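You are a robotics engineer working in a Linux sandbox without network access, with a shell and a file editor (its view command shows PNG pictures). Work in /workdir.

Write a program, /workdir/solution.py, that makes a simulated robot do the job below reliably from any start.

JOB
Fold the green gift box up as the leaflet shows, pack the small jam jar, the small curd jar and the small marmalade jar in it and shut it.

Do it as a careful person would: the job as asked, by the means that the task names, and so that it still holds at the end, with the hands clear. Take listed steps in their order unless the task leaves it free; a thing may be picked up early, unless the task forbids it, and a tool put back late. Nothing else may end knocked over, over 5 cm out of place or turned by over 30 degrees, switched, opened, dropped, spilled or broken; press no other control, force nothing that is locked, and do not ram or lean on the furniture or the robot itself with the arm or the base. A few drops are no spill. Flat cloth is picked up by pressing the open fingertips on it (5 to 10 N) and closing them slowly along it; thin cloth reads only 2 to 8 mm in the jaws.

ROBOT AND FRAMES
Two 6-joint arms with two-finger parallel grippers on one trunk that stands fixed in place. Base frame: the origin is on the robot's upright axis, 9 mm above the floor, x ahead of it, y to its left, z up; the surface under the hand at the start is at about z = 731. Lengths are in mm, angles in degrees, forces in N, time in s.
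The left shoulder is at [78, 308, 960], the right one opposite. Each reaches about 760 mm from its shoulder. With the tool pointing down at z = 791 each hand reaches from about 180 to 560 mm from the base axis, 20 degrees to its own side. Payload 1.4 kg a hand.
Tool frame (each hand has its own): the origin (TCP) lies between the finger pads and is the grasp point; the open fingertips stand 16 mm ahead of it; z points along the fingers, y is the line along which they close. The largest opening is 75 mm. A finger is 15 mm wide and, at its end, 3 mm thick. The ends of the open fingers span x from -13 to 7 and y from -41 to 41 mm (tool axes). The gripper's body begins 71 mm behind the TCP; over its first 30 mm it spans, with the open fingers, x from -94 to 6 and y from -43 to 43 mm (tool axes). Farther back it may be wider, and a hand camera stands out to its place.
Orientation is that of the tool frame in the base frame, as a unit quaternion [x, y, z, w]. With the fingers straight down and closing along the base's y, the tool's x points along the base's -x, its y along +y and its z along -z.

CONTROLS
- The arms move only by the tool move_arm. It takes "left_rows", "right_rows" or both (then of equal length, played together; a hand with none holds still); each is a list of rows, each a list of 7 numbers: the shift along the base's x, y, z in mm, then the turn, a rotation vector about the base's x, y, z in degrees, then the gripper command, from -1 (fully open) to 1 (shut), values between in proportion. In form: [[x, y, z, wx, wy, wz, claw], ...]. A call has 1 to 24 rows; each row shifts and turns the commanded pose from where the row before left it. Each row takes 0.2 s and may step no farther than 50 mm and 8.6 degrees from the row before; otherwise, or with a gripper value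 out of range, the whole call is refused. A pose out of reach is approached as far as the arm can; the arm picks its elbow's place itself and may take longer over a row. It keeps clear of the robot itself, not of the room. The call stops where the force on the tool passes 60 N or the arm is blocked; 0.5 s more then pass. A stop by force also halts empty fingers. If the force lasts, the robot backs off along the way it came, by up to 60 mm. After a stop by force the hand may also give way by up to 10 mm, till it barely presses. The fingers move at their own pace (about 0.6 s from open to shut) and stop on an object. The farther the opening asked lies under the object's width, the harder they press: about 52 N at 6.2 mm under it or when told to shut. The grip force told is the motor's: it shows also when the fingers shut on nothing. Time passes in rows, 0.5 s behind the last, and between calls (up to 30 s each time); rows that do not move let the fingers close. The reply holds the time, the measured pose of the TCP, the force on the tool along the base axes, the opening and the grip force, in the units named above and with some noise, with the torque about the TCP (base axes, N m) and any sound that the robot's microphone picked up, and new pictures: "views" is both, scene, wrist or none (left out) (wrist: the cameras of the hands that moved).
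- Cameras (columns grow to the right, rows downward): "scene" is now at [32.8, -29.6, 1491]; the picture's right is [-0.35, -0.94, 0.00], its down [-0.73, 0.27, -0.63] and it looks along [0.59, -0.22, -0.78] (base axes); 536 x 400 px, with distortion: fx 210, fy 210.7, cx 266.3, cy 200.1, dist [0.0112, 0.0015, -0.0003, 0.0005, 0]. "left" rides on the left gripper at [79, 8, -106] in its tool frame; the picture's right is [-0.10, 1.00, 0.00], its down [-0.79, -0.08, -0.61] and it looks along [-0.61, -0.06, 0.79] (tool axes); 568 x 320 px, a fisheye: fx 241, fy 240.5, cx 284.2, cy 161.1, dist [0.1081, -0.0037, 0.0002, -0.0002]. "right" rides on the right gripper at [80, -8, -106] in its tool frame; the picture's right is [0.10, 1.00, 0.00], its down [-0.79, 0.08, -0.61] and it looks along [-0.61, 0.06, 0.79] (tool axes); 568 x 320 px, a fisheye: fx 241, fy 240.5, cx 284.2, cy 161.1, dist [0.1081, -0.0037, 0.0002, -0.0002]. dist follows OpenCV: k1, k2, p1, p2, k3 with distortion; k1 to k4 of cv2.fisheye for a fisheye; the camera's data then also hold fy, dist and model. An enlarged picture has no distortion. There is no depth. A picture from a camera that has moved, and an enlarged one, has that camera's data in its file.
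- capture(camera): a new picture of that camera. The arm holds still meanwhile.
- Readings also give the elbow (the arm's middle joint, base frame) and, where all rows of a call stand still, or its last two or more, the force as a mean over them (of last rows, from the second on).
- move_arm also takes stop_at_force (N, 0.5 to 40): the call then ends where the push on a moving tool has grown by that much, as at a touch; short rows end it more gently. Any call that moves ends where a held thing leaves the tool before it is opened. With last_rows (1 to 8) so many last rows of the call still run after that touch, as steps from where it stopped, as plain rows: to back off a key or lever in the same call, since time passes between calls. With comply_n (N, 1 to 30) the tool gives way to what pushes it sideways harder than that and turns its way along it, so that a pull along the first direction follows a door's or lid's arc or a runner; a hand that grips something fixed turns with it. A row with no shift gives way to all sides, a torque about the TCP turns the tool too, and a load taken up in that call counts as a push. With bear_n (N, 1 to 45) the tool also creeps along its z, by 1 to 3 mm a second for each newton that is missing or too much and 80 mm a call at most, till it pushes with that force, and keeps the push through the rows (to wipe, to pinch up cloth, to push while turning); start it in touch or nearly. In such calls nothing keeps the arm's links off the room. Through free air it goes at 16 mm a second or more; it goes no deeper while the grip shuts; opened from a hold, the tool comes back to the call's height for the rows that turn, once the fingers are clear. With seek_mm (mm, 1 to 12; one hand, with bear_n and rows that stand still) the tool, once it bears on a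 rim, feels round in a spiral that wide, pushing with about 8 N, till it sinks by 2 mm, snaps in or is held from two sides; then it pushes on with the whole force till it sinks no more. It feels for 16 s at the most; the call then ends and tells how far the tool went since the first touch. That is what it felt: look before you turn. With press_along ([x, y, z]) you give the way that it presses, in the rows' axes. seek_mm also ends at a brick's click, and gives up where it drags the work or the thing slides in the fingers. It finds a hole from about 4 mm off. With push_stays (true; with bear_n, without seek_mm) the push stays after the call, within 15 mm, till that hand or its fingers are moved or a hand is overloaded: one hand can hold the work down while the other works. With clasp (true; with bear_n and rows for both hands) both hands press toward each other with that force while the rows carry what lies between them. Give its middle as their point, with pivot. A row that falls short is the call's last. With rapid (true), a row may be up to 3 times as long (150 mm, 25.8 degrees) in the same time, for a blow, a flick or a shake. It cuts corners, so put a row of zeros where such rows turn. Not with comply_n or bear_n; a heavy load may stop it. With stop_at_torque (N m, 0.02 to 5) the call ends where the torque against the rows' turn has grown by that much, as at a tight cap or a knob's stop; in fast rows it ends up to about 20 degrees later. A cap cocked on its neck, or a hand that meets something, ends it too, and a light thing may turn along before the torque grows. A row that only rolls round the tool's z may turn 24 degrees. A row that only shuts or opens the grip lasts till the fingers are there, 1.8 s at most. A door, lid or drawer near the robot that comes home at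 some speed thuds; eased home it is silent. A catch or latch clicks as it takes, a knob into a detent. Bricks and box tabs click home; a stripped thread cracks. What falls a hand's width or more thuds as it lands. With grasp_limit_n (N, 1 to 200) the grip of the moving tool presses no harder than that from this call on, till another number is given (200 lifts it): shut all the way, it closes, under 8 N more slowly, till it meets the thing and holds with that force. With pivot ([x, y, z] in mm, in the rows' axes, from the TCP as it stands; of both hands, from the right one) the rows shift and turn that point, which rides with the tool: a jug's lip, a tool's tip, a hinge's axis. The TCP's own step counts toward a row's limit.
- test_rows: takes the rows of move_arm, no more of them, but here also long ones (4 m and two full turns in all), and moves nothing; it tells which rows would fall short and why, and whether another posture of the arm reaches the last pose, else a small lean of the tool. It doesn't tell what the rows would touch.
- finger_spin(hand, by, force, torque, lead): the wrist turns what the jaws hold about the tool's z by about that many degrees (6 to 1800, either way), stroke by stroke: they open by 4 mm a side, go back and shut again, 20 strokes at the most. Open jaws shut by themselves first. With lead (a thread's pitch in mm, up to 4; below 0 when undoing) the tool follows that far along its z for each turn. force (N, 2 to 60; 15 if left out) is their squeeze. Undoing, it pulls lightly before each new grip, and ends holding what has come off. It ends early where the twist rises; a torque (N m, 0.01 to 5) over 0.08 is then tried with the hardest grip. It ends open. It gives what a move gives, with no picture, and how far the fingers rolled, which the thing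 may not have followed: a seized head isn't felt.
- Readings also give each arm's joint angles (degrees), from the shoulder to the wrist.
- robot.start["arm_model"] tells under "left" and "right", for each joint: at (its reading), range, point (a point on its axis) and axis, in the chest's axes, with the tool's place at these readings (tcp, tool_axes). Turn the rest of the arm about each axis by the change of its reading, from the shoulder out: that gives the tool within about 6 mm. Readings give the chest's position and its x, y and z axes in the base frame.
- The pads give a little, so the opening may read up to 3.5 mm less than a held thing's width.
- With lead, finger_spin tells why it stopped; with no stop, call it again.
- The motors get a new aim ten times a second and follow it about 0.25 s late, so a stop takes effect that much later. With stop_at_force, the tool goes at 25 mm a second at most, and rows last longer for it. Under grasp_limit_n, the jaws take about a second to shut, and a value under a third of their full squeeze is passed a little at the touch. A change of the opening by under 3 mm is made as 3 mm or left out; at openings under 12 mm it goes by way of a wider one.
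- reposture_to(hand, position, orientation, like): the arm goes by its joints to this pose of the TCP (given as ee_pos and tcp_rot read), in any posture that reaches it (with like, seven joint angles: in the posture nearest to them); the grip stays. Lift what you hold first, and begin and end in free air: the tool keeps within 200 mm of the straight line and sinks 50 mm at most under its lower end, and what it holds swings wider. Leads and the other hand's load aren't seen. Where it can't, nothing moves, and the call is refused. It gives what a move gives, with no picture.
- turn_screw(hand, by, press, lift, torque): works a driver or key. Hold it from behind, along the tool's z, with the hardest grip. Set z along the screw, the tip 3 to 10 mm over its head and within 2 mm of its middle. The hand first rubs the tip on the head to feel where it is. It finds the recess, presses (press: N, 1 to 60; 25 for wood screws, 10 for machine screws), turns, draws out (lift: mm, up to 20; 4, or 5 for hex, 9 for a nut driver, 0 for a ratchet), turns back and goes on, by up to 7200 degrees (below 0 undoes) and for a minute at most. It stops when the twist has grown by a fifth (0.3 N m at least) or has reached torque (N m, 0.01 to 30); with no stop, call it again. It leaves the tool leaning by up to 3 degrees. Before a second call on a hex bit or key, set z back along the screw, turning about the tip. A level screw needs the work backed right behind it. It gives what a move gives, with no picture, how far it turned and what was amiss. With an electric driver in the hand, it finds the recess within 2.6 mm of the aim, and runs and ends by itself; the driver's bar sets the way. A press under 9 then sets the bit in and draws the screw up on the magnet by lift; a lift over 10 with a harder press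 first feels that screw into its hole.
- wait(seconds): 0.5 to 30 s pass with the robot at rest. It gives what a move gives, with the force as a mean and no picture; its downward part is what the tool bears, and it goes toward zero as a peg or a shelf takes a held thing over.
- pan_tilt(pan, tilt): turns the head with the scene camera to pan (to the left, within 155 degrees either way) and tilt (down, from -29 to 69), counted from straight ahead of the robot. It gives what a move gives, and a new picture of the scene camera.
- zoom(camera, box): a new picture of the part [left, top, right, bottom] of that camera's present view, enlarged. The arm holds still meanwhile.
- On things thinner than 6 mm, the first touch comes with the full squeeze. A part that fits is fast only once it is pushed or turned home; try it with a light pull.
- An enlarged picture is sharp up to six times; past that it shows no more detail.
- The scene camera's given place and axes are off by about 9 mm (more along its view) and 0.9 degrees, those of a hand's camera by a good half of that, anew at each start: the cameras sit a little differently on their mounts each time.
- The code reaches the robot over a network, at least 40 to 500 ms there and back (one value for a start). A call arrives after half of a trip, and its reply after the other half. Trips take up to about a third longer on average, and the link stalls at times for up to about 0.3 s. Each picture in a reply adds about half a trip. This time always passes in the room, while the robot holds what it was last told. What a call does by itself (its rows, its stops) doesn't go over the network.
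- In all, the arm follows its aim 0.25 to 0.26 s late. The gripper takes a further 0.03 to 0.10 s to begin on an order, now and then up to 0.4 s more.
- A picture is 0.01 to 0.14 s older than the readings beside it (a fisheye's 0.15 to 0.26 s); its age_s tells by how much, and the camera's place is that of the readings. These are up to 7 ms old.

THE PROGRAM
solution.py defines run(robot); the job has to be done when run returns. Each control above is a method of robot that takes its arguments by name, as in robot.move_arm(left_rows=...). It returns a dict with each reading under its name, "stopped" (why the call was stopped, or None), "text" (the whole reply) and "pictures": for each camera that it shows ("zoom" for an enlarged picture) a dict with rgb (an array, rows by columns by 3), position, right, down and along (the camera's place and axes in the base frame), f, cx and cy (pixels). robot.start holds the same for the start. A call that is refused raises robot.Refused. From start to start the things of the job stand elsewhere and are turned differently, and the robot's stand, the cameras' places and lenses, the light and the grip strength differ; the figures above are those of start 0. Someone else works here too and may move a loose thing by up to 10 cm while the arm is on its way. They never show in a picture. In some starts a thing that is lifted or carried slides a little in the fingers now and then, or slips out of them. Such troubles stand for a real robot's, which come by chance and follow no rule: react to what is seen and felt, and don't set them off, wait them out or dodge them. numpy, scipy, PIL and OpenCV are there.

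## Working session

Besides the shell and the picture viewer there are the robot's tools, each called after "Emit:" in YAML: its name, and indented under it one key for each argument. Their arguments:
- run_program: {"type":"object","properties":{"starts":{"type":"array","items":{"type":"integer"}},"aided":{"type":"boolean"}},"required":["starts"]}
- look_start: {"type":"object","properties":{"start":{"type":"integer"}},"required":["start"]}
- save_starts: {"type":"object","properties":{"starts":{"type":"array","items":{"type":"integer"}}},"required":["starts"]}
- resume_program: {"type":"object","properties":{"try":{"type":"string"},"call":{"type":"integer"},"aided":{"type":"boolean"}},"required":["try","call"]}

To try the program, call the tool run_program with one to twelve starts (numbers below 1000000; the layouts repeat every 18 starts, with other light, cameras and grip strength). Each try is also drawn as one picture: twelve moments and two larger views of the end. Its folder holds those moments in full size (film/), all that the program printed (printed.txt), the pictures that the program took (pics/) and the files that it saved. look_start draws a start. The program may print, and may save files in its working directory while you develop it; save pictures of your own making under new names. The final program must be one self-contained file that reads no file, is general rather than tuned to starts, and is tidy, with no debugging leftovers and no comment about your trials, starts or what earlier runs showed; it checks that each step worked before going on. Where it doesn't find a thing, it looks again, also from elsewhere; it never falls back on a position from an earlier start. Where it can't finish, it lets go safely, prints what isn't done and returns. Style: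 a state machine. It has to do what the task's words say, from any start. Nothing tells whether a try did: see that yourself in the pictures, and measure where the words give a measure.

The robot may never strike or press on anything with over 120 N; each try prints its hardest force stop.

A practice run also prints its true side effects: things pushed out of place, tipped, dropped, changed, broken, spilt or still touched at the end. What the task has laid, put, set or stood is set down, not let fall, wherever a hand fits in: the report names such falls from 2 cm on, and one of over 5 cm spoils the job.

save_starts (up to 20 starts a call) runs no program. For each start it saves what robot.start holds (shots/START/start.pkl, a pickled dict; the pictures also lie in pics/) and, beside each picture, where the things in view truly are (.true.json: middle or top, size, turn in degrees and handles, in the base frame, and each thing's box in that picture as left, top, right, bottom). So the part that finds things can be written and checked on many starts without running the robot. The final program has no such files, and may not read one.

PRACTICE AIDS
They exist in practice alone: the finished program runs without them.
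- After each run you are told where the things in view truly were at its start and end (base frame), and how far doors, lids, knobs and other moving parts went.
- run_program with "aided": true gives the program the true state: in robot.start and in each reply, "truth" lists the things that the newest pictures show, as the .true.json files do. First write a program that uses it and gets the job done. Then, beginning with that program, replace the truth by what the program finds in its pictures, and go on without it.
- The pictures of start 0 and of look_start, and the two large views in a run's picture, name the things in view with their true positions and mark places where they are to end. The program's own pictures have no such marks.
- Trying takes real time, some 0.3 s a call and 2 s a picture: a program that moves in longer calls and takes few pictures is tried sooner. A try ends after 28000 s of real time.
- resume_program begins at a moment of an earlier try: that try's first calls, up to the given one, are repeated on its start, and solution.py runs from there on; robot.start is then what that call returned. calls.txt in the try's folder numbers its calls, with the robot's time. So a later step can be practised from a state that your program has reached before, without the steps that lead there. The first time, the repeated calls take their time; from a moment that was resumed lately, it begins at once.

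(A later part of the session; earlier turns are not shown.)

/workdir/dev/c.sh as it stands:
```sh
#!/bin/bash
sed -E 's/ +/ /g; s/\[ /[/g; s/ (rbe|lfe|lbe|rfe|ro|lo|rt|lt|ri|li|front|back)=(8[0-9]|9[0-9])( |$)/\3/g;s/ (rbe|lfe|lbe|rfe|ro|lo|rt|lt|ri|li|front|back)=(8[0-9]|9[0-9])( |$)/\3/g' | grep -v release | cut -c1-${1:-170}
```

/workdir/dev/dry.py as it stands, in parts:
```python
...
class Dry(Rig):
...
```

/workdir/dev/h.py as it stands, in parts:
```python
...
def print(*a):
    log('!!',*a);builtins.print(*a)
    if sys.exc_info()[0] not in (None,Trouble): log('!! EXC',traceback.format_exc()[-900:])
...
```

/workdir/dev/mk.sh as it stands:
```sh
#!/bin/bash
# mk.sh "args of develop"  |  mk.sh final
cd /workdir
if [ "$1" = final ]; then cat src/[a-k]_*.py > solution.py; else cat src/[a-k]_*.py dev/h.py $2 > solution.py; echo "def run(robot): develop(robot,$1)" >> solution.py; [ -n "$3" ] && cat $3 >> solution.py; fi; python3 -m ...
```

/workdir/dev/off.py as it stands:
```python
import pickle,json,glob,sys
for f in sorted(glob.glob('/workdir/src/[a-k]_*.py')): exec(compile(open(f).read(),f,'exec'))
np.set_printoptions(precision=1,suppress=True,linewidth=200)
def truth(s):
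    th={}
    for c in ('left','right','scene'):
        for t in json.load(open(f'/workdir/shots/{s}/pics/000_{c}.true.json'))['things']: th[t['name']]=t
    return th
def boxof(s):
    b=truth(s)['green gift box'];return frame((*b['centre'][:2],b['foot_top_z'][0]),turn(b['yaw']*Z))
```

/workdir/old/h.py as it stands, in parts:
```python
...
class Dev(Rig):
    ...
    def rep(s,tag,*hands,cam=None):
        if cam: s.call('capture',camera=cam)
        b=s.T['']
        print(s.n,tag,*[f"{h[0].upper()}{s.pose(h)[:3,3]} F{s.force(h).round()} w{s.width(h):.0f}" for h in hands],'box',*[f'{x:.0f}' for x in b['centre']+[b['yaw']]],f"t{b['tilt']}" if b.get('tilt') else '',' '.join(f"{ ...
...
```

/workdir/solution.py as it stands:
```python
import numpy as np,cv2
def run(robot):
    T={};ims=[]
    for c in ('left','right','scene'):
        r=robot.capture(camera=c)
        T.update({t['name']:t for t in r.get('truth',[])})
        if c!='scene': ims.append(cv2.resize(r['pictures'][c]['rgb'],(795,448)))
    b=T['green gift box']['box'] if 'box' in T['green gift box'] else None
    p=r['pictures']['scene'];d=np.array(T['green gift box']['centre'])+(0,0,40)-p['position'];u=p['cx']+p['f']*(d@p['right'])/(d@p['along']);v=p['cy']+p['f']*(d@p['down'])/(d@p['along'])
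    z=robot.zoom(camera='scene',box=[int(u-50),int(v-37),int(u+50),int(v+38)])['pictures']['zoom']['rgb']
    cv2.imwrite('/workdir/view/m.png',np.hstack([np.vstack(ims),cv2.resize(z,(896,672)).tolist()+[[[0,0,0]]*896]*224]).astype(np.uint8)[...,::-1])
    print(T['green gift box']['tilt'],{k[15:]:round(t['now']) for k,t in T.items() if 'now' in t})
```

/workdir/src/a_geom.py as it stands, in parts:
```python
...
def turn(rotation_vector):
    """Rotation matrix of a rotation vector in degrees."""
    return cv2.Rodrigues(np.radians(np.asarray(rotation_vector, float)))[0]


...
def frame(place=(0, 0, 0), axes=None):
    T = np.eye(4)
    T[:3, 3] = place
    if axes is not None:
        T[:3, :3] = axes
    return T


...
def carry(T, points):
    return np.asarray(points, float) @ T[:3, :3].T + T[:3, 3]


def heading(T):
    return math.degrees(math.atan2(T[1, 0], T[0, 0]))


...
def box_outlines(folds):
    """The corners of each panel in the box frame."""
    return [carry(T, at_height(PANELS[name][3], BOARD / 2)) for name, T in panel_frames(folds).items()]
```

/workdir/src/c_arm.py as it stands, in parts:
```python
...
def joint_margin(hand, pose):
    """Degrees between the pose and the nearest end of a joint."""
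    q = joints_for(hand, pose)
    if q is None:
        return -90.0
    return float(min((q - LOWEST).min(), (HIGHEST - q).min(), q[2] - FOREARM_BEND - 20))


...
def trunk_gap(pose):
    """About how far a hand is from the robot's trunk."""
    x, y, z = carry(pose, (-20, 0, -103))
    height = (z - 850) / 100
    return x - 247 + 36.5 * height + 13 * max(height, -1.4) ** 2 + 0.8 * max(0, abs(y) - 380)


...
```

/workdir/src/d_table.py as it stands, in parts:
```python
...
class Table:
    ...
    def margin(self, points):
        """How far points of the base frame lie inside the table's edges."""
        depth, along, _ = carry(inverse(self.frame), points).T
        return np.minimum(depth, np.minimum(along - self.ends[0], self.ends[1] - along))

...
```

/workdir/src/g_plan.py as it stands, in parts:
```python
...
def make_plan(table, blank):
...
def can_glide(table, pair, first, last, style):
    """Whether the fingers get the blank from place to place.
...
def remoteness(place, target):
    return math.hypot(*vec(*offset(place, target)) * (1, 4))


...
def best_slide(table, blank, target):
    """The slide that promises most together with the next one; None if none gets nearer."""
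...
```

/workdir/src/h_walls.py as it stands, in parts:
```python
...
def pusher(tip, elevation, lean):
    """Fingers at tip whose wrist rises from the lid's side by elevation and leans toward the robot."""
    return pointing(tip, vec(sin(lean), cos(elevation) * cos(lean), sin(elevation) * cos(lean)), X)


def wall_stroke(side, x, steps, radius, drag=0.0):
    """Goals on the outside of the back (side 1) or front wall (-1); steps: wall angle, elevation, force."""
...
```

Emit:
resume_program:
  try: "122_start40"
  call: 197
  aided: true

```text
start 40: the program ran to its end; ended at 292 s after 4 calls; force stops 0; side effects: preserves box is still touched; preserves box front is still touched; preserves box flap is still touched; picture: runs/123_start40/film.png
truly, at the start (base frame, mm): green gift box middle [460.0, -85.0, 741.0], turned -89.0 degrees; small jam jar middle [441.0, 240.0, 760.0], turned -112.0 degrees; green gift box inside top [464.0, -85.0, 743.0], turned -89.0 degrees; small curd jar middle [686.0, 20.0, 760.0], turned 138.0 degrees; small marmalade jar middle [667.0, -355.0, 760.0], turned 85.0 degrees; green gift box left front ear middle [376.0, 25.0, 741.0], turned to -0.0 degrees (shut 90.0, open 0.0); green gift box right front ear middle [382.0, -200.0, 741.0], turned to 0.0 degrees (shut 90.0, open 0.0); green gift box right outer wall middle [464.0, -210.0, 741.0], turned to 0.0 degrees (shut 90.0, open 0.0); green gift box right wall top middle [465.0, -245.0, 741.0], turned to -0.0 degrees (shut 90.0, open 0.0); green gift box front wall middle [378.0, -87.0, 741.0], turned to 0.0 degrees (shut 90.0, open 0.0); green gift box right inner wall middle [465.0, -279.0, 741.0], turned to 0.0 degrees (shut 90.0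, open 0.0); green gift box left wall top middle [456.0, 74.0, 741.0], turned to 0.0 degrees (shut 90.0, open 0.0); green gift box left inner wall middle [455.0, 108.0, 741.0], turned to 0.0 degrees (shut 90.0, open 0.0); green gift box left outer wall middle [457.0, 40.0, 741.0], turned to 0.0 degrees (shut 90.0, open 0.0); green gift box right back ear middle [545.0, -196.0, 741.0], turned to 0.0 degrees (shut 90.0, open 0.0); green gift box back wall middle [544.0, -83.0, 741.0], turned to 0.0 degrees (shut 90.0, open 0.0)
truly, at the end (base frame, mm): green gift box middle [399.0, -3.0, 741.0], turned -174.0 degrees; green gift box inside top [399.0, -7.0, 743.0], turned -174.0 degrees; small curd jar middle [650.0, 284.0, 760.0], turned 161.0 degrees; small marmalade jar middle [667.0, -355.0, 760.0], turned 85.0 degrees; green gift box front wall middle [393.0, 57.0, 771.0], turned to 74.0 degrees (shut 90.0, open 0.0); green gift box back wall middle [401.0, -26.0, 756.0], turned to 153.3 degrees (shut 90.0, open 0.0); green gift box lid middle [398.0, 4.0, 820.0], turned to -60.5 degrees (shut 90.0, open 0.0); green gift box right front ear middle [284.0, 58.0, 767.0], turned to -36.1 degrees (shut 90.0, open 0.0); green gift box right back ear middle [300.0, -46.0, 772.0], turned to -56.6 degrees (shut 90.0, open 0.0); green gift box right lid wing middle [294.0, -6.0, 819.0], turned to 0.3 degrees (shut 90.0, open 0.0); green gift box right outer wall middle [274.0, -16.0, 741.0], turned to 0.0 degrees (shut 90.0, open 0.0); green gift box left back ear middle [504.0, -25.0, 772.0], turned to -56.6 degrees (shut 90.0, open 0.0); green gift box left lid wing middle [503.0, 15.0, 819.0], turned to 0.1 degrees (shut 90.0, open 0.0); green gift box left outer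 wall middle [523.0, 10.0, 741.0], turned to 0.0 degrees (shut 90.0, open 0.0); green gift box tuck flap middle [397.0, 17.0, 895.0], turned to 17.9 degrees (shut 90.0, open 0.0); green gift box right wall top middle [240.0, -19.0, 741.0], turned to -0.0 degrees (shut 90.0, open 0.0)
truly, parts that move: green gift box left front ear turns from 90 (shut) to 0 (open) degrees: -0 at the start, -68.4 to 0.1 on the way, -22.2 at the end; green gift box right front ear turns from 90 (shut) to 0 (open) degrees: 0 at the start, -68.4 to 0 on the way, -36.1 at the end; green gift box right outer wall turns from 90 (shut) to 0 (open) degrees: 0 at the start, 0 to 0.4 on the way, 0 at the end; green gift box right wall top turns from 90 (shut) to 0 (open) degrees: -0 at the start, -0 to -0 on the way, -0 at the end; green gift box front wall turns from 90 (shut) to 0 (open) degrees: 0 at the start, 0 to 159.5 on the way, 74 at the end; green gift box right inner wall turns from 90 (shut) to 0 (open) degrees: 0 at the start, 0 to 0 on the way, -0 at the end; green gift box left wall top turns from 90 (shut) to 0 (open) degrees: 0 at the start, 0 to 0.1 on the way, 0 at the end; green gift box left inner wall turns from 90 (shut) to 0 (open) degrees: 0 at the start, 0 to 0 on the way, -0 at the end
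0 {'front wall': 74, 'back wall': 153, 'lid': -60, 'right front ear': -36, 'right back ear': -57, 'right lid wing': 0, 'left front ear': -22, 'right outer wall': 0, 'left back ear': -57, 'left lid wing': 0, 'left outer wall': 0, 'tuck flap': 18, 'right wall top': 0}
```

View /workdir/view/m.png

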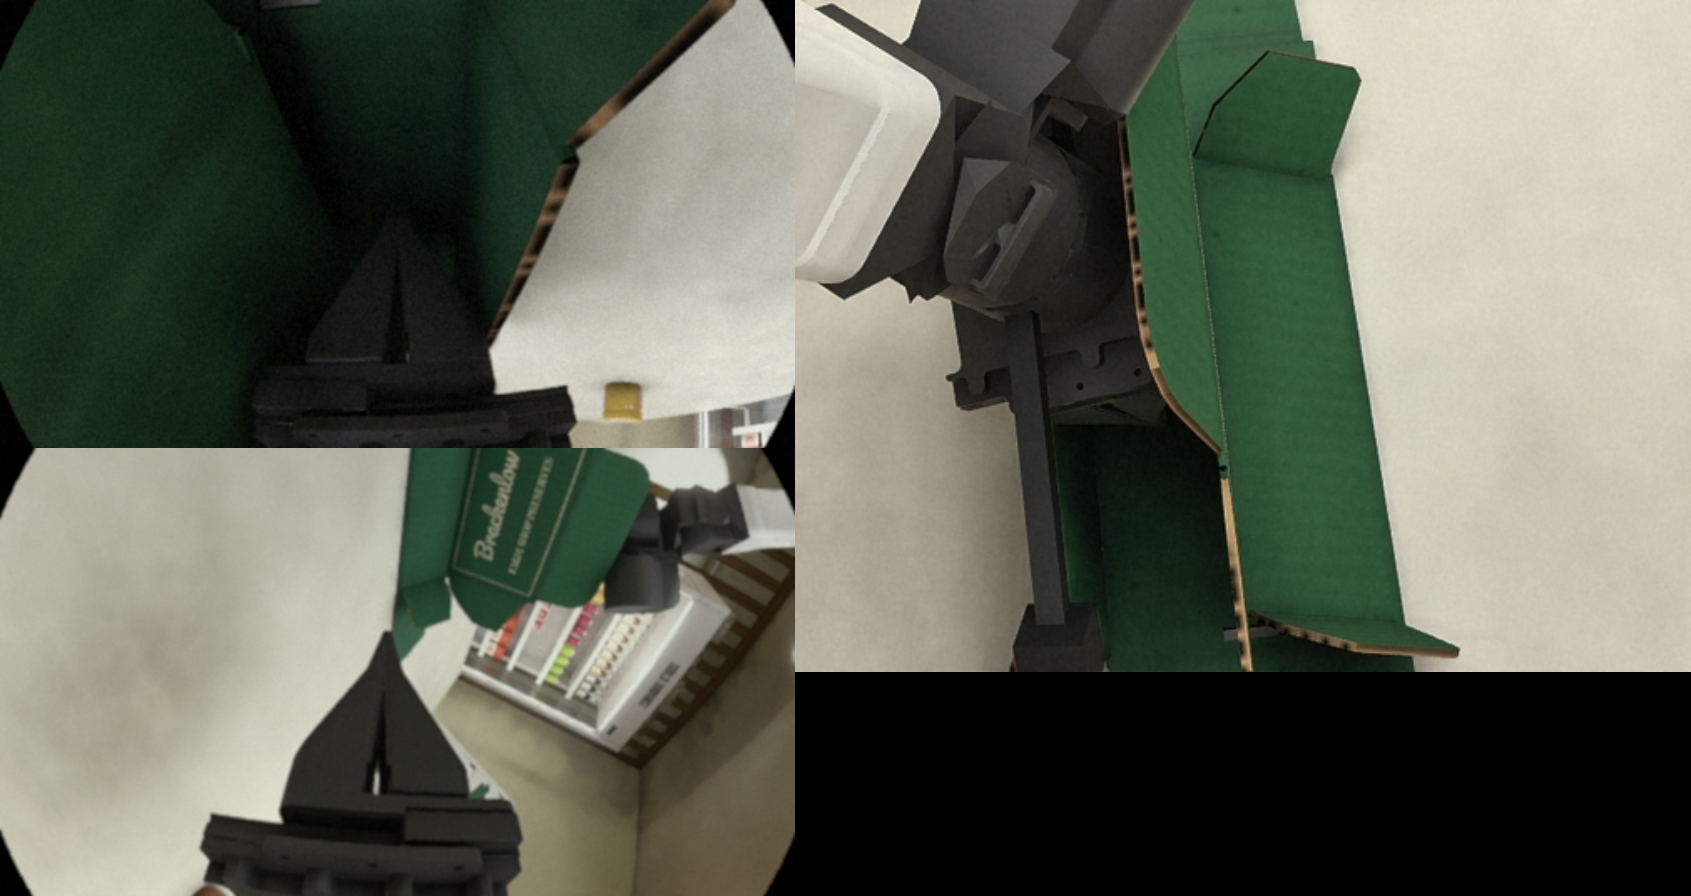

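```bash
cd /workdir && grep -c leant runs/110*/log.txt runs/107*/log.txt | tr '\n' ' '; grep -h 'look raise_back l' runs/122*/log.txt runs/110*/log.txt | sed -E 's/.*(front=[^ ]*) (back=[^ ]*) (lid=[^ ]*).*/\1 \2 \3/' | tr '\n' ';'; grep 'STATE.*BACK' runs/122_start4[01]/log.txt; cat src/[a-k]_*.py > /tmp/S.py; cd /tmp; python3 -c "
from S import *
for bx,yaw in ((360,-175),(395,-175),(445,-172),(395,-186),(395,-166)):
  B=frame((bx,0,741),turn(yaw*Z))
  print(bx,yaw,[(l,round(joint_margin('left',B@pusher((x,-24,4),107,l))),round(trunk_gap(B@pusher((x,-24,4),107,l)))) for x,l in ((0,18),(0,25),(0,32),(25,18),(25,25),(25,32),(0,0),(-30,0),(-30,-10))])
"
```

```text
runs/110_start0/log.txt:0 runs/110_start11/log.txt:0 runs/110_start12/log.txt:5 runs/110_start13/log.txt:3 runs/110_start14/log.txt:0 runs/110_start15/log.txt:3 runs/110_start16/log.txt:3 runs/110_start17/log.txt:3 runs/110_start3/log.txt:3 runs/110_start4/log.txt:3 runs/110_start6/log.txt:3 runs/110_start7/log.txt:0 runs/107_start8/log.txt:0 front=78/78 back=78/78 lid=-33/-33;front=75/75 back=82/83 lid=-29/-31;front=75/75 back=83/84 lid=-29/-30;front=74/74 back=83/85 lid=-29/-32;front=77/78 back=79/80 lid=-31/-33;front=78/78 back=79/79 lid=-35/-36;front=78/77 back=80/81 lid=-32/-33;front=75/75 back=80/81 lid=-30/-33;front=78/78 back=78/80 lid=-33/-36;front=76/75 back=80/81 lid=-29/-31;front=77/76 back=78/79 lid=-32/-33;front=77/78 back=83/83 lid=-32/-34;front=77/77 back=79/80 lid=-32/-33;front=77/78 back=81/81 lid=-31/-33;front=76/76 back=82/83 lid=-33/-34;front=75/75 back=82/82 lid=-31/-33;front=73/72 back=84/85 lid=-29/-31;front=77/78 back=81/82 lid=-32/-34;runs/122_start40/log.txt:STATE 181 BACK box 401 -7 -176 front=83 lfe=-36 rfe=-36
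runs/122_start41/log.txt:STATE 221 BACK box 391 -1 -175 front=84 lfe=-36 rfe=-36
runs/122_start41/log.txt:STATE 250 BACK box 384 12 -175 flap=15 lid=-28 rfe=-31 rbe=-21
360 -175 [(18, 55, 94), (25, 49, 80), (32, 44, 67), (18, 50, 69), (25, 45, 55), (32, 40, 42), (0, 63, 126), (0, 58, 156), (-10, 43, 172)]
395 -175 [(18, 62, 129), (25, 56, 115), (32, 50, 102), (18, 57, 104), (25, 51, 90), (32, 46, 77), (0, 57, 161), (0, 49, 191), (-10, 31, 207)]
445 -172 [(18, 67, 176), (25, 67, 163), (32, 61, 149), (18, 68, 151), (25, 62, 138), (32, 56, 125), (0, 43, 208), (0, 31, 238), (-10, 5, 254)]
395 -186 [(18, 66, 139), (25, 58, 126), (32, 51, 112), (18, 59, 114), (25, 52, 101), (32, 46, 87), (0, 51, 171), (0, 39, 201), (-10, 16, 217)]
395 -166 [(18, 61, 120), (25, 55, 108), (32, 51, 95), (18, 56, 96), (25, 52, 83), (32, 48, 71), (0, 62, 152), (0, 56, 181), (-10, 42, 197)]
```

```bash
cd /workdir && python3 - <<'E'
import sys; sys.path.insert(0,'dev'); from ed import F
F('h_').rep("hold, entry = pusher((0, -24, 4), 107, 18)","hold, entry = pusher((10, -24, 4), 107, 30)")
E
dev/mk.sh "resume=('122_start40',181),until='TURN',most=1"
```

```text
(no output)
```

Emit:
resume_program:
  try: "122_start40"
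  call: 181
  aided: true

```text
start 40: the program ran to its end; ended at 297 s after 23 calls; force stops 0; side effects: preserves box is still touched; preserves box front is still touched; preserves box flap is still touched; picture: runs/124_start40/film.png
truly, at the start (base frame, mm): green gift box middle [460.0, -85.0, 741.0], turned -89.0 degrees; small jam jar middle [441.0, 240.0, 760.0], turned -112.0 degrees; green gift box inside top [464.0, -85.0, 743.0], turned -89.0 degrees; small curd jar middle [686.0, 20.0, 760.0], turned 138.0 degrees; small marmalade jar middle [667.0, -355.0, 760.0], turned 85.0 degrees; green gift box left front ear middle [376.0, 25.0, 741.0], turned to -0.0 degrees (shut 90.0, open 0.0); green gift box right front ear middle [382.0, -200.0, 741.0], turned to 0.0 degrees (shut 90.0, open 0.0); green gift box right outer wall middle [464.0, -210.0, 741.0], turned to 0.0 degrees (shut 90.0, open 0.0); green gift box right wall top middle [465.0, -245.0, 741.0], turned to -0.0 degrees (shut 90.0, open 0.0); green gift box front wall middle [378.0, -87.0, 741.0], turned to 0.0 degrees (shut 90.0, open 0.0); green gift box right inner wall middle [465.0, -279.0, 741.0], turned to 0.0 degrees (shut 90.0, open 0.0); green gift box left wall top middle [456.0, 74.0, 741.0], turned to 0.0 degrees (shut 90.0, open 0.0); green gift box left inner wall middle [455.0, 108.0, 741.0], turned to 0.0 degrees (shut 90.0, open 0.0); green gift box left outer wall middle [457.0, 40.0, 741.0], turned to 0.0 degrees (shut 90.0, open 0.0); green gift box right back ear middle [545.0, -196.0, 741.0], turned to 0.0 degrees (shut 90.0, open 0.0); green gift box back wall middle [544.0, -83.0, 741.0], turned to 0.0 degrees (shut 90.0,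 open 0.0)
truly, at the end (base frame, mm): green gift box middle [398.0, 0.0, 741.0], turned -175.0 degrees; green gift box inside top [398.0, -4.0, 743.0], turned -175.0 degrees; small curd jar middle [650.0, 284.0, 760.0], turned 161.0 degrees; small marmalade jar middle [667.0, -355.0, 760.0], turned 85.0 degrees; green gift box front wall middle [392.0, 61.0, 771.0], turned to 72.2 degrees (shut 90.0, open 0.0); green gift box back wall middle [400.0, -24.0, 758.0], turned to 149.0 degrees (shut 90.0, open 0.0); green gift box lid middle [398.0, 3.0, 824.0], turned to -57.8 degrees (shut 90.0, open 0.0); green gift box tuck flap middle [397.0, 12.0, 900.0], turned to 14.9 degrees (shut 90.0, open 0.0); green gift box right front ear middle [283.0, 63.0, 766.0], turned to -36.1 degrees (shut 90.0, open 0.0); green gift box right back ear middle [296.0, -44.0, 770.0], turned to -44.2 degrees (shut 90.0, open 0.0); green gift box right lid wing middle [293.0, -7.0, 824.0], turned to 0.3 degrees (shut 90.0, open 0.0); green gift box right outer wall middle [274.0, -12.0, 741.0], turned to 0.0 degrees (shut 90.0, open 0.0); green gift box left back ear middle [507.0, -24.0, 770.0], turned to -44.2 degrees (shut 90.0, open 0.0); green gift box left front ear middle [502.0, 78.0, 768.0], turned to -19.7 degrees (shut 90.0, open 0.0); green gift box left lid wing middle [502.0, 14.0, 824.0], turned to 0.1 degrees (shut 90.0, open 0.0); green gift box right wall top middle [239.0, -15.0, 741.0], turned to -0.0 degrees (shut 90.0, open 0.0)
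truly, parts that move: green gift box left front ear turns from 90 (shut) to 0 (open) degrees: -0 at the start, -68.4 to 0.1 on the way, -19.7 at the end; green gift box right front ear turns from 90 (shut) to 0 (open) degrees: 0 at the start, -68.4 to 0 on the way, -36.1 at the end; green gift box right outer wall turns from 90 (shut) to 0 (open) degrees: 0 at the start, 0 to 0.3 on the way, 0 at the end; green gift box right wall top turns from 90 (shut) to 0 (open) degrees: -0 at the start, -0 to -0 on the way, -0 at the end; green gift box front wall turns from 90 (shut) to 0 (open) degrees: 0 at the start, 0 to 159.5 on the way, 72.2 at the end; green gift box right inner wall turns from 90 (shut) to 0 (open) degrees: 0 at the start, 0 to 0 on the way, -0 at the end; green gift box left wall top turns from 90 (shut) to 0 (open) degrees: 0 at the start, 0 to 0.1 on the way, 0 at the end; green gift box left inner wall turns from 90 (shut) to 0 (open) degrees: 0 at the start, 0 to 0 on the way, -0 at the end
Trying to raise the back wall: a move was stopped: out of reach.
```

```bash
cd /workdir && cat runs/124*/log.txt | dev/c.sh 130 | tail -16
```

```text
 190 m raise_back R[3 54 186] lag[-3 2 1] F[0 0 0] w0.0
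 191 m raise_back R[1 170 27] lag[-1 0 -2] F[0 -1 -1] w0.0
 192 m raise_back R[2 79 52] lag[-2 1 0] F[1 -1 1] w0.0
 193 m raise_back R[7 25 60] lag[-7 8 -3] F[0 -7 -2] w0.0 L[13 -28 1] lag[-3 4 3] F[0 4 -22] w0.0
 194 m raise_back R[8 5 45] lag[-8 7 0] F[0 -6 -5] w0.0 L[13 -29 1] lag[-3 5 3] F[0 4 -22] w0.0
 195 m raise_back R[10 -7 23] lag[-10 6 5] F[1 -10 -23] w0.0 L[13 -28 1] lag[-3 4 3] F[0 5 -22] w0.0
 ! 196 left hand out of reach, approached as far as the arm can: row 5 (row 5: the arm would meet the robot's body; short by 7.0 m
 196 m raise_back R[8 -1 29] lag[-8 81 23] F[0 0 0] w0.0 L[14 -31 0] lag[-4 7 4] F[0 0 0] w0.0
!! Trying to raise the back wall: a move was stopped: out of reach.
 ! 197 left hand out of reach, approached as far as the arm can: row 1 (row 1: the arm would meet the robot's body; short by 3.0 m
 ! 198 left hand out of reach, approached as far as the arm can: row 1 (row 1: the arm would meet the robot's body; short by 3.0 m
 ! 199 left hand out of reach, approached as far as the arm can: row 1 (row 1: the arm would meet the robot's body; short by 16.0 
 ! 200 left hand out of reach, approached as far as the arm can: row 1 (row 1: the arm would meet the robot's body; short by 19.0 
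 ! 203 the left forearm leant on something, up to 6 N
 ! 204 the left forearm leant on something, up to 6 N
END 204 State.RECOVER box 398 0 -175 front=72 back=149 lid=-58 flap=15 rfe=-36 rbe=-44 lbe=-44 lfe=-20 cpu 2
```

```bash
cd /workdir && python3 - <<'E'
import sys; sys.path.insert(0,'dev'); from ed import F
f=F('h_')
f.rep("hold, entry = pusher((10, -24, 4), 107, 30)","hold, entry = pusher((-22, -24, 4), 107, 7)")
f.rep("pusher((0, 170, 25), 33, 10), speed=120)","pusher((-30, 170, 25), 33, 10), speed=120)")
f.rep("wall_stroke(1, 0, [(25","wall_stroke(1, [(25")
f.rep("wall_stroke(1, 0, steps","wall_stroke(1, steps")
f.rep("wall_stroke(1, 0, [(148","wall_stroke(1, [(148")
f.rep("""wall_stroke(-1, -30, [(8, 45, 0), (25, 45, 1), (45, 45, 3), (65, 45, 4), (90, 45, 4.5),
                                       (115""","""wall_stroke(-1, [(8, 45, 0), (25, 45, 1), (45, 45, 3), (65, 45, 4), (90, 45, 4.5),
                            (115""")
f.rep("wall_stroke(-1, -30, [(148","wall_stroke(-1, [(148")
f.rep("def wall_stroke(side, x, steps","def wall_stroke(side, steps")
f.rep("tip = vec(x, side * HALF_Y","tip = vec(-30, side * HALF_Y")
E
cat src/[a-k]_*.py > /tmp/S.py; (cd /tmp; python3 -c "
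from S import *
for bx,yaw in ((360,-175),(395,-175),(445,-172),(460,-172),(395,-186),(395,-166)):
  B=frame((bx,0,741),turn(yaw*Z))
  print(bx,yaw,round(joint_margin('left',B@pusher((-22,-24,4),107,7))),[round(joint_margin('right',B@g.pose)) for g in wall_stroke(1,[(25, 30, 0), (45, 30, 1), (65, 32, 2),(78, 32, 3), (90, 32, 4), (100, 33, 8), (112, 36, 11),(124, 41, 11), (136, 46, 12),(146, 50, 21), (157, 53, 29)],59)])
")
dev/mk.sh "resume=('122_start40',181),until='TURN',most=1"
```

```text
360 -175 69 [30, 30, 33, 34, 35, 37, 41, 47, 52, 57, 60]
395 -175 61 [30, 30, 33, 34, 35, 36, 40, 46, 51, 56, 59]
445 -172 47 [29, 29, 32, 32, 33, 34, 38, 43, 48, 46, 45]
460 -172 41 [29, 29, 31, 32, 33, 34, 38, 43, 42, 40, 39]
395 -186 54 [34, 35, 39, 40, 41, 43, 47, 52, 57, 61, 64]
395 -166 66 [28, 28, 30, 31, 31, 33, 36, 42, 48, 52, 55]
```

Emit:
resume_program:
  try: "122_start40"
  call: 181
  aided: true

```text
start 40: the program ran to its end; ended at 297 s after 21 calls; force stops 0; side effects: none; picture: runs/125_start40/film.png
truly, at the start (base frame, mm): green gift box middle [460.0, -85.0, 741.0], turned -89.0 degrees; small jam jar middle [441.0, 240.0, 760.0], turned -112.0 degrees; green gift box inside top [464.0, -85.0, 743.0], turned -89.0 degrees; small curd jar middle [686.0, 20.0, 760.0], turned 138.0 degrees; small marmalade jar middle [667.0, -355.0, 760.0], turned 85.0 degrees; green gift box left front ear middle [376.0, 25.0, 741.0], turned to -0.0 degrees (shut 90.0, open 0.0); green gift box right front ear middle [382.0, -200.0, 741.0], turned to 0.0 degrees (shut 90.0, open 0.0); green gift box right outer wall middle [464.0, -210.0, 741.0], turned to 0.0 degrees (shut 90.0, open 0.0); green gift box right wall top middle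 [465.0, -245.0, 741.0], turned to -0.0 degrees (shut 90.0, open 0.0); green gift box front wall middle [378.0, -87.0, 741.0], turned to 0.0 degrees (shut 90.0, open 0.0); green gift box right inner wall middle [465.0, -279.0, 741.0], turned to 0.0 degrees (shut 90.0, open 0.0); green gift box left wall top middle [456.0, 74.0, 741.0], turned to 0.0 degrees (shut 90.0, open 0.0); green gift box left inner wall middle [455.0, 108.0, 741.0], turned to 0.0 degrees (shut 90.0, open 0.0); green gift box left outer wall middle [457.0, 40.0, 741.0], turned to 0.0 degrees (shut 90.0, open 0.0); green gift box right back ear middle [545.0, -196.0, 741.0], turned to 0.0 degrees (shut 90.0, open 0.0); green gift box back wall middle [544.0, -83.0, 741.0], turned to 0.0 degrees (shut 90.0, open 0.0)
truly, at the end (base frame, mm): green gift box middle [399.0, -4.0, 741.0], turned -175.0 degrees; green gift box inside top [400.0, -8.0, 743.0], turned -175.0 degrees; small curd jar middle [650.0, 284.0, 760.0], turned 161.0 degrees; small marmalade jar middle [667.0, -355.0, 760.0], turned 85.0 degrees; green gift box front wall middle [394.0, 55.0, 772.0], turned to 75.9 degrees (shut 90.0, open 0.0); green gift box tuck flap middle [413.0, -151.0, 899.0], turned to 12.7 degrees (shut 90.0, open 0.0); green gift box back wall middle [405.0, -62.0, 772.0], turned to 78.4 degrees (shut 90.0, open 0.0); green gift box lid middle [408.0, -102.0, 839.0], turned to -31.9 degrees (shut 90.0, open 0.0); green gift box left front ear middle [503.0, 74.0, 768.0], turned to -25.7 degrees (shut 90.0, open 0.0); green gift box left lid wing middle [513.0, -93.0, 839.0], turned to -0.9 degrees (shut 90.0, open 0.0); green gift box left outer wall middle [524.0, 7.0, 741.0], turned to -0.0 degrees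 (shut 90.0, open 0.0); green gift box left back ear middle [514.0, -63.0, 768.0], turned to -32.7 degrees (shut 90.0, open 0.0); green gift box right front ear middle [285.0, 57.0, 767.0], turned to -36.1 degrees (shut 90.0, open 0.0); green gift box right lid wing middle [304.0, -112.0, 839.0], turned to 0.2 degrees (shut 90.0, open 0.0); green gift box right back ear middle [297.0, -84.0, 768.0], turned to -32.7 degrees (shut 90.0, open 0.0); green gift box left wall top middle [558.0, 11.0, 741.0], turned to 0.0 degrees (shut 90.0, open 0.0)
truly, parts that move: green gift box left front ear turns from 90 (shut) to 0 (open) degrees: -0 at the start, -36.1 to -0 on the way, -25.7 at the end; green gift box right front ear turns from 90 (shut) to 0 (open) degrees: 0 at the start, -36.1 to 0 on the way, -36.1 at the end; green gift box right outer wall turns from 90 (shut) to 0 (open) degrees: 0 at the start, 0 to 0.2 on the way, 0 at the end; green gift box right wall top turns from 90 (shut) to 0 (open) degrees: -0 at the start, -0 to -0 on the way, -0 at the end; green gift box front wall turns from 90 (shut) to 0 (open) degrees: 0 at the start, 0 to 83.3 on the way, 75.9 at the end; green gift box right inner wall turns from 90 (shut) to 0 (open) degrees: 0 at the start, 0 to 0 on the way, 0 at the end; green gift box left wall top turns from 90 (shut) to 0 (open) degrees: 0 at the start, 0 to 0 on the way, 0 at the end; green gift box left inner wall turns from 90 (shut) to 0 (open) degrees: 0 at the start, 0 to 0 on the way, 0 at the end
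```

```bash
cd /workdir && cat runs/125*/log.txt | dev/c.sh 130 | tail -14
```

```text
 191 m raise_back R[0 279 4] lag[0 0 1] F[0 0 -1] w0.0
 192 m raise_back R[2 54 186] lag[-2 1 2] F[0 0 0] w0.0
 193 m raise_back R[-26 169 24] lag[-4 1 1] F[0 -1 -1] w0.0
 194 m raise_back R[-27 79 50] lag[-3 1 2] F[0 -1 1] w0.0
 195 m raise_back R[-21 22 60] lag[-9 11 -2] F[0 -6 -1] w0.0 L[-22 -28 1] lag[0 4 3] F[0 4 -22] w0.0
 196 m raise_back R[-21 3 45] lag[-9 9 1] F[0 -6 -5] w0.0 L[-22 -28 1] lag[0 4 3] F[0 3 -22] w0.0
 197 m raise_back R[-18 -8 23] lag[-12 7 6] F[0 -10 -24] w0.0 L[-22 -28 0] lag[0 4 4] F[0 5 -22] w0.0
 198 m raise_back R[-28 78 51] lag[-2 1 1] F[1 2 0] w0.0 L[-21 -29 0] lag[-1 5 4] F[0 0 -21] w0.0
 199 m raise_back R[-29 208 83] lag[-1 1 0] F[0 1 0] w0.0
 200 m lift_off L[-20 -30 18] lag[-1 0 2] F[0 -1 2] w0.0
 201 m lift_off L[-24 -30 99] lag[3 0 1] F[0 -1 1] w0.0
 202 look raise_back l #2 180/212 err[-8.6 -1.3] 0.3 front=76/76 back=77/78 lid=-30/-32 flap=13/13 lfe=-35/-26
STATE 202 TURN box 399 -4 -175 front=76 flap=13 back=78 lid=-32 lfe=-26 lbe=-33 rfe=-36 rbe=-33
END 202 State.TURN box 399 -4 -175 front=76 flap=13 back=78 lid=-32 lfe=-26 lbe=-33 rfe=-36 rbe=-33 cpu 4
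```

```bash
cd /workdir && python3 - <<'E'
import sys; sys.path.insert(0,'dev'); from ed import F
f=F('h_')
f.rep("""    back = wall_stroke(1, [(148, 52""","""    time.sleep(CREASE_SETTING)
    back = wall_stroke(1, [(148, 52""")
f.rep("""FRONT_CREASE = vec(0, -HALF_Y, BOARD / 2)
""","""FRONT_CREASE = vec(0, -HALF_Y, BOARD / 2)
CREASE_SETTING = 2.5  # seconds for which a crease is held, so that it springs back less
""")
E
cat /tmp/sl.py; sed -n '/^class Table/,/^# ---/p' src/d_table.py | head -90
```

```text
__name__='x'
exec(open('/workdir/dev/dry.py').read())
for k in range(18):
    r=Dry(k);T=r.table;plan=make_plan(T,r.box);b=r.box;o=[]
    for _ in range(6):
        s=remoteness(b,plan.sideways)>22 and best_slide(T,b,plan.sideways)
        if not s: break
        le=lambda p:[round(math.degrees(math.acos(min(1,-gliding(h,p,s.corners[h][0])[2,2])))) for h in HANDS]
        b=s.path[-1];o.append(f"{le(s.path[0])}>{le(b)} {s.remaining:.0f}")
    print(k,' | '.join(o))
class Table:
    """The table's near edge, its ends and the leaflet that stands on it.

    Its frame has x pointing across the table from the near edge, and y along that edge.
    """

    def __init__(self, picture, camera, blank):
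        rgb, held = top_view(picture, camera, blank[2, 3])
        shown = held & (grown(draw_box(blank, {}, camera[:3, 3], held.shape, GRID[0, 0]), 3) == 0)
        rgb, cells = cv2.blur(rgb, (3, 3))[shown], at_height(GRID[shown], 0)
        grey = np.ptp(rgb, axis=1) < 0.08 * rgb.max(1) + 8
        votes = np.where(grey | (rgb.min(1) > 175), rgb.min(1) > 115, -1)
        marks = np.arange(-1000, 1000, CELL)

        def near_edge(angle):
            counts = np.histogram(cells @ vec(cos(angle), sin(angle), 0), marks, weights=votes)[0]
            rise = np.convolve(counts, [1] * 5 + [-1] * 5, "same")
            return rise.max(), marks[rise.argmax()] + 5, angle

        _, distance, angle = max(map(near_edge, range(-50, 51)))
        self.frame = frame(axes=turn(angle * Z)) @ frame(distance * X)
        depth, along, _ = carry(inverse(self.frame), cells).T
        band = (depth > 15) & (depth < 400)
        total = np.cumsum(np.histogram(along[band], marks, weights=np.minimum(votes, 0.3)[band])[0] - 0.1)
        last = np.argmax(total - np.minimum.accumulate(total))
        self.ends = marks[np.argmin(total[:last + 1]) + 1], marks[last]
        drawn = picture.is_card(rgb) & (depth > 250) & (along > self.ends[0] + 150) & (along < self.ends[1] - 150)
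        self.leaflet = None
        if drawn.sum() > 50:
            foot = np.percentile(depth[drawn], 2)
            right, left = np.percentile(along[drawn & (depth < foot + 110)], (1, 99))
            self.leaflet = foot - 40, right - 35, left + 55

    def margin(self, points):
        """How far points of the base frame lie inside the table's edges."""
        depth, along, _ = carry(inverse(self.frame), points).T
        return np.minimum(depth, np.minimum(along - self.ends[0], self.ends[1] - along))

    def leaflet_gap(self, points):
        depth, along, _ = carry(inverse(self.frame), points).T
        foot, right, left = self.leaflet or (np.inf, 0, 0)
        return np.maximum(foot - depth, np.maximum(right - along, along - left))


class Jar(NamedTuple):
    middle: np.ndarray
    hue: float
    upright: bool  # the round label on its lid is seen lying level
    fit: float


def circle_through(points):
    """The centre of the circle that fits points of a plane, and their distances from it."""
    centre = np.linalg.lstsq(at_height(2 * points, 1.0), (points ** 2).sum(1), rcond=None)[0][:2]
    return centre, np.linalg.norm(points - centre, axis=1)


def jar_outline(picture, camera, middle):
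    ring = [(JAR_RADIUS * cos(angle), JAR_RADIUS * sin(angle)) for angle in range(0, 360, 15)]
    rims = np.concatenate([at_height(ring, z) for z in (-JAR_HEIGHT / 2, JAR_HEIGHT / 2)])
    return cv2.convexHull(picture.project(carry(inverse(camera), middle + rims)).astype(np.float32))


def jar_of_patch(picture, camera, height, patch, holes, hue):
    """The jar that a coloured patch with holes would be."""
    def middle_of(outline):
        moments = cv2.moments(outline)
        pixel = vec(moments["m10"], moments["m01"]) / (moments["m00"] + 1e-9)
        return seen_at(picture, camera, pixel, height + JAR_HEIGHT / 2)[0]

    seen = cv2.convexHull(patch.astype(np.float32))
    middle, upright = middle_of(seen), False
    middle += middle - middle_of(jar_outline(picture, camera, middle))
    for hole in holes:
        centre, radii = circle_through(seen_at(picture, camera, hole, height + JAR_HEIGHT)[:, :2])
        if abs(radii.mean() - LABEL_RADIUS) < 3.5 and radii.std() < 1.2:
            middle, upright = vec(*centre, height + JAR_HEIGHT / 2), True
    expected = jar_outline(picture, camera, middle)
    common, _ = cv2.intersectConvexConvex(seen, expected)
    return Jar(middle, hue, upright, common / (cv2.contourArea(seen) + cv2.contourArea(expected) - common))


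def find_jars(picture, camera, height):
    """The red, orange and yellow jars that stand at a height."""
    hue, saturation, value = cv2.split(cv2.cvtColor(cv2.GaussianBlur(picture.rgb, (3, 3), 0), cv2.COLOR_RGB2HSV))
    jars = []
    for tint, least in itertools.product(range(-12, 61, 8), (0.2, 0.33, 0.46)):
        mask = (abs(wrap(hue - tint)) < 13) & (saturation > least) & (saturation * value > 16)
        contours, tree = cv2.findContours(mask.astype(np.uint8), cv2.RETR_CCOMP, cv2.CHAIN_APPROX_NONE)
        large = [(index, contour) for index, contour in enumerate(contours) if cv2.contourArea(contour) > 60]
```

View /workdir/runs/122_start43/film.png

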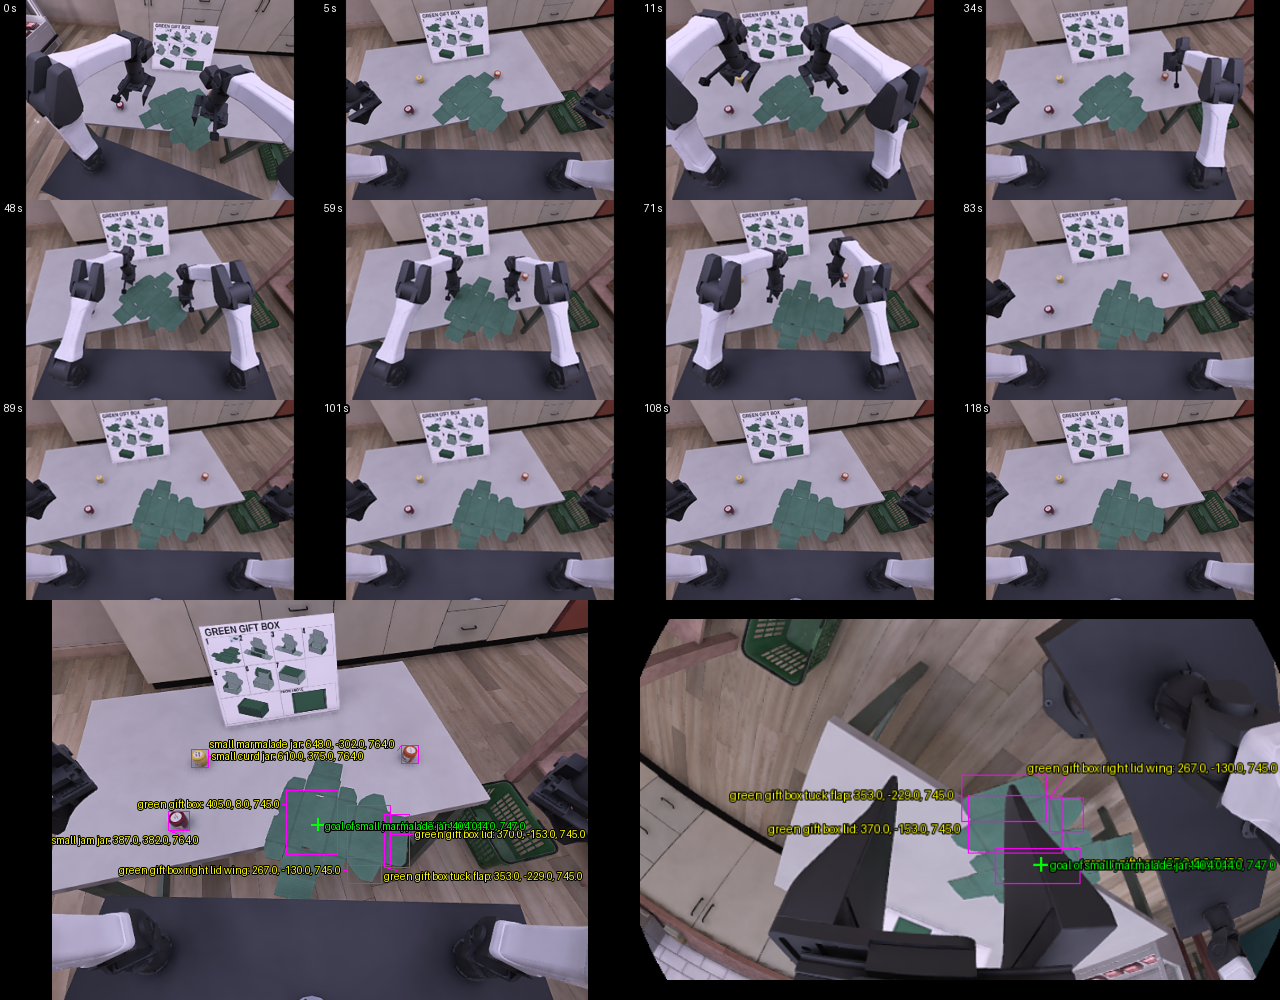

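```bash
cd /workdir && python3 - <<'E'
import sys; sys.path.insert(0,'dev'); from ed import F
f=F('g_')
f.rep("""                if table.margin(last[:3, 3]) < 60 or not can_glide(table, pair, first, last, style):""",
"""                if table.margin(carry(last, BALANCE)) < least_margin or not can_glide(table, pair, first, last, style):""")
f.rep("""    for detour in (0, 25, 60, 120):
""","""    least_margin = min(45, table.margin(carry(blank, BALANCE)) - 1)
    for detour in (0, 25, 60, 120):
""")
f.rep("""FLAT_CORNERS = np.concatenate(box_outlines({}))
""","""FLAT_CORNERS = np.concatenate(box_outlines({}))
BALANCE = vec(0, 55, 0)  # the flat blank's centre of mass
""")
E
dev/mk.sh ""; sed -n 1,40p dev/dry.py | cut -c1-220
cat > /tmp/sl2.py <<'E'
__name__='x'
import sys
ks=[int(a) for a in sys.argv[1].split(',')];N=int(sys.argv[2])
exec(open('/workdir/dev/dry.py').read())
rng=np.random.default_rng(0)
for k in ks:
  res=[]
  for it in range(N):
    r=Dry(k);T=copy.deepcopy(r.table);T.frame=T.frame@frame((rng.normal()*6,0,0),turn(rng.normal()*1*Z));plan=make_plan(T,r.box);b=r.box;o=[];mm=999
    for _ in range(6):
        s=remoteness(b,plan.sideways)>22 and best_slide(T,b,plan.sideways)
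        if not s: break
        b=s.path[-1]@frame((*rng.normal(size=2)*(9,5),0),turn(rng.normal()*2*Z));o.append(f"{s.remaining:.0f}");mm=min(mm,T.margin(carry(b,BALANCE)))
    e=remoteness(b,plan.sideways)
    res.append(f"{len(o)}:{e:.0f}"+(f" FAIL{b[:2,3].round()}{heading(b):.0f}>{plan.sideways[:2,3]}{heading(plan.sideways):.0f}" if e>50 else '')+(f' m{mm:.0f}' if mm<35 else ''))
  builtins.print(k,' | '.join(res))
E
time python3 /tmp/sl2.py 7,14 16
```

```text
# kinematic dry run: python3 dev/dry.py "0,1,2" [until] [v]
exec(open('/workdir/dev/off.py').read())
import re
src=open('/workdir/dev/chk.py').read();exec(src[src.index('def hand_parts'):src.index('def check')])
from scipy.spatial import cKDTree
TAB={0:(288,-6.5,-70,440,-295,102),1:(307,-7,-107,442,-380,7),2:(287,-13.5,-55,470,-171,233),3:(315,-7.5,50,430,-125,275),4:(280,-4,-75,470,-291,116),5:(220,1.5,68,510,-140,250),6:(280,-10,-75,465,-250,153),7:(352,13.5,-
LAY=pickle.load(open('/workdir/dev/layouts.pkl','rb'))
def obj(C,d): o=C.__new__(C);o.__dict__.update(d);return o
def table_of(s):
    d,a,c,f,r,l=TAB[s];return obj(Table,dict(frame=frame(axes=turn(a*Z))@frame(d*X),ends=(c-620,c+620),leaflet=(f,r,l)))
_P={}
def parts(h,w):
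    k=(h,round(w/5)*5)
    if k not in _P: _P[k]=np.concatenate(list(hand_parts(k[1],1 if h=='right' else -1).values()))[::3]
    return _P[k]
def who():
    f=sys._getframe(2)
    while f.f_code.co_name in('go','move','travel','settle','call','work','play'): f=f.f_back
    return f'{f.f_code.co_name}:{f.f_lineno}'
class Dry(Rig):
    def __init__(s,k):
        s.estimate=Estimate();B,_,jars=LAY[k];s.estimate.values[:4]=*B[:3,3],heading(B)
        s.jars=[vec(*j,B[2,3]+20) for j in jars];s.folds=dict.fromkeys(PANELS,0.);s.clicks=0;s.table=table_of(k)
        s.trim={h:np.zeros(6) for h in HANDS};s.lead={h:np.zeros(6) for h in HANDS};s.goal=dict.fromkeys(HANDS)
        s.aim={h:s.box@aside(s,h) for h in HANDS};s.opening=dict.fromkeys(HANDS,75.);s.wanted={h:joints_for(h,s.aim[h]) for h in HANDS}
        s.at=dict(s.aim);s.op=dict(s.opening);s.held={};s.notes=[];s.rows=0;s.calls=0;s.looks=0;s.tracks=[]
    def reading(s,h): return s.at[h]
    def width(s,h): return 66 if sys._getframe(1).f_code.co_name=='prise_up' else 42.4 if h in s.held else max(s.op[h],3)
    def aim_for(s,h,g): s.wanted[h]=s.joints(h,g.pose);return link_frames(h,s.wanted[h])[-1]
    def glance(s,*a): pass
    def look(s,*a,**k): s.looks+=1
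    def picture(s,*a,**k): return None
    def view(s,h): return None,None
    def call(s,control,**a):
        w=who();worst={};s.calls+=1
        def note(k,v,lim):
            if v<lim: worst[k]=min(worst.get(k,99),v)
        hs=[h for h in HANDS if h+'_rows' in a]
        for rows in zip(*[a[h+'_rows'] for h in hs]):
            s.rows+=1Traceback (most recent call last):
  File "/tmp/sl2.py", line 16, in <module>
    builtins.print(k,' | '.join(res))
    ^^^^^^^^
NameError: name 'builtins' is not defined. Did you forget to import 'builtins'?

real	0m11.832s
user	0m11.822s
sys	0m0.124s
```

```bash
cd /workdir && sed -i 's/^import sys$/import sys,builtins/' /tmp/sl2.py && (python3 /tmp/sl2.py 7,14 24 > /tmp/a.txt & python3 /tmp/sl2.py 0,1,2,3,4,5,6,8,9,10,11,12,13,15,16,17 6 > /tmp/b.txt; wait); cat /tmp/a.txt /tmp/b.txt
```

```text
7 1:31 | 3:32 | 1:29 | 1:29 | 2:5 | 1:20 | 1:34 | 3:24 | 2:19 | 1:25 | 1:18 | 1:20 | 2:19 | 1:26 | 1:19 | 1:17 | 3:26 | 2:33 | 1:33 | 2:13 | 1:29 | 1:20 | 2:9 | 1:24
14 3:16 | 2:10 | 2:7 | 3:13 | 3:16 | 3:7 | 3:11 | 3:16 | 2:10 | 3:10 | 2:10 | 3:13 | 4:11 | 2:6 | 3:3 | 2:11 | 2:13 | 3:4 | 2:8 | 3:13 | 4:7 | 4:14 | 3:6 | 3:20
0 2:11 | 3:6 | 2:10 | 3:5 | 3:22 | 2:14
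1 2:16 | 2:9 | 2:10 | 2:10 | 3:14 | 3:21
2 1:7 | 1:11 | 1:14 | 1:11 | 1:15 | 2:5
3 2:10 | 2:20 | 2:12 | 1:12 | 2:18 | 2:9
4 2:13 | 2:16 | 2:13 | 2:17 | 2:10 | 2:19
5 3:21 | 3:9 | 3:10 | 3:14 | 3:14 | 3:12
6 2:3 | 2:10 | 2:9 | 2:7 | 2:15 | 2:20
8 2:8 | 3:10 | 2:9 | 2:6 | 2:6 | 4:14
9 1:6 | 1:7 | 1:17 | 1:7 | 1:20 | 1:16
10 3:7 | 3:12 | 3:20 | 3:15 | 3:7 | 3:11
11 3:11 | 3:6 | 3:15 | 3:11 | 3:13 | 3:8
12 2:12 | 2:7 | 2:11 | 2:12 | 2:10 | 2:17
13 1:18 | 1:21 | 1:16 | 1:12 | 1:7 | 2:8
15 1:7 | 1:8 | 1:18 | 1:9 | 1:17 | 1:9
16 2:13 | 3:14 | 3:3 | 2:8 | 2:16 | 2:11
17 2:17 | 2:8 | 2:13 | 2:19 | 3:12 | 2:13
```

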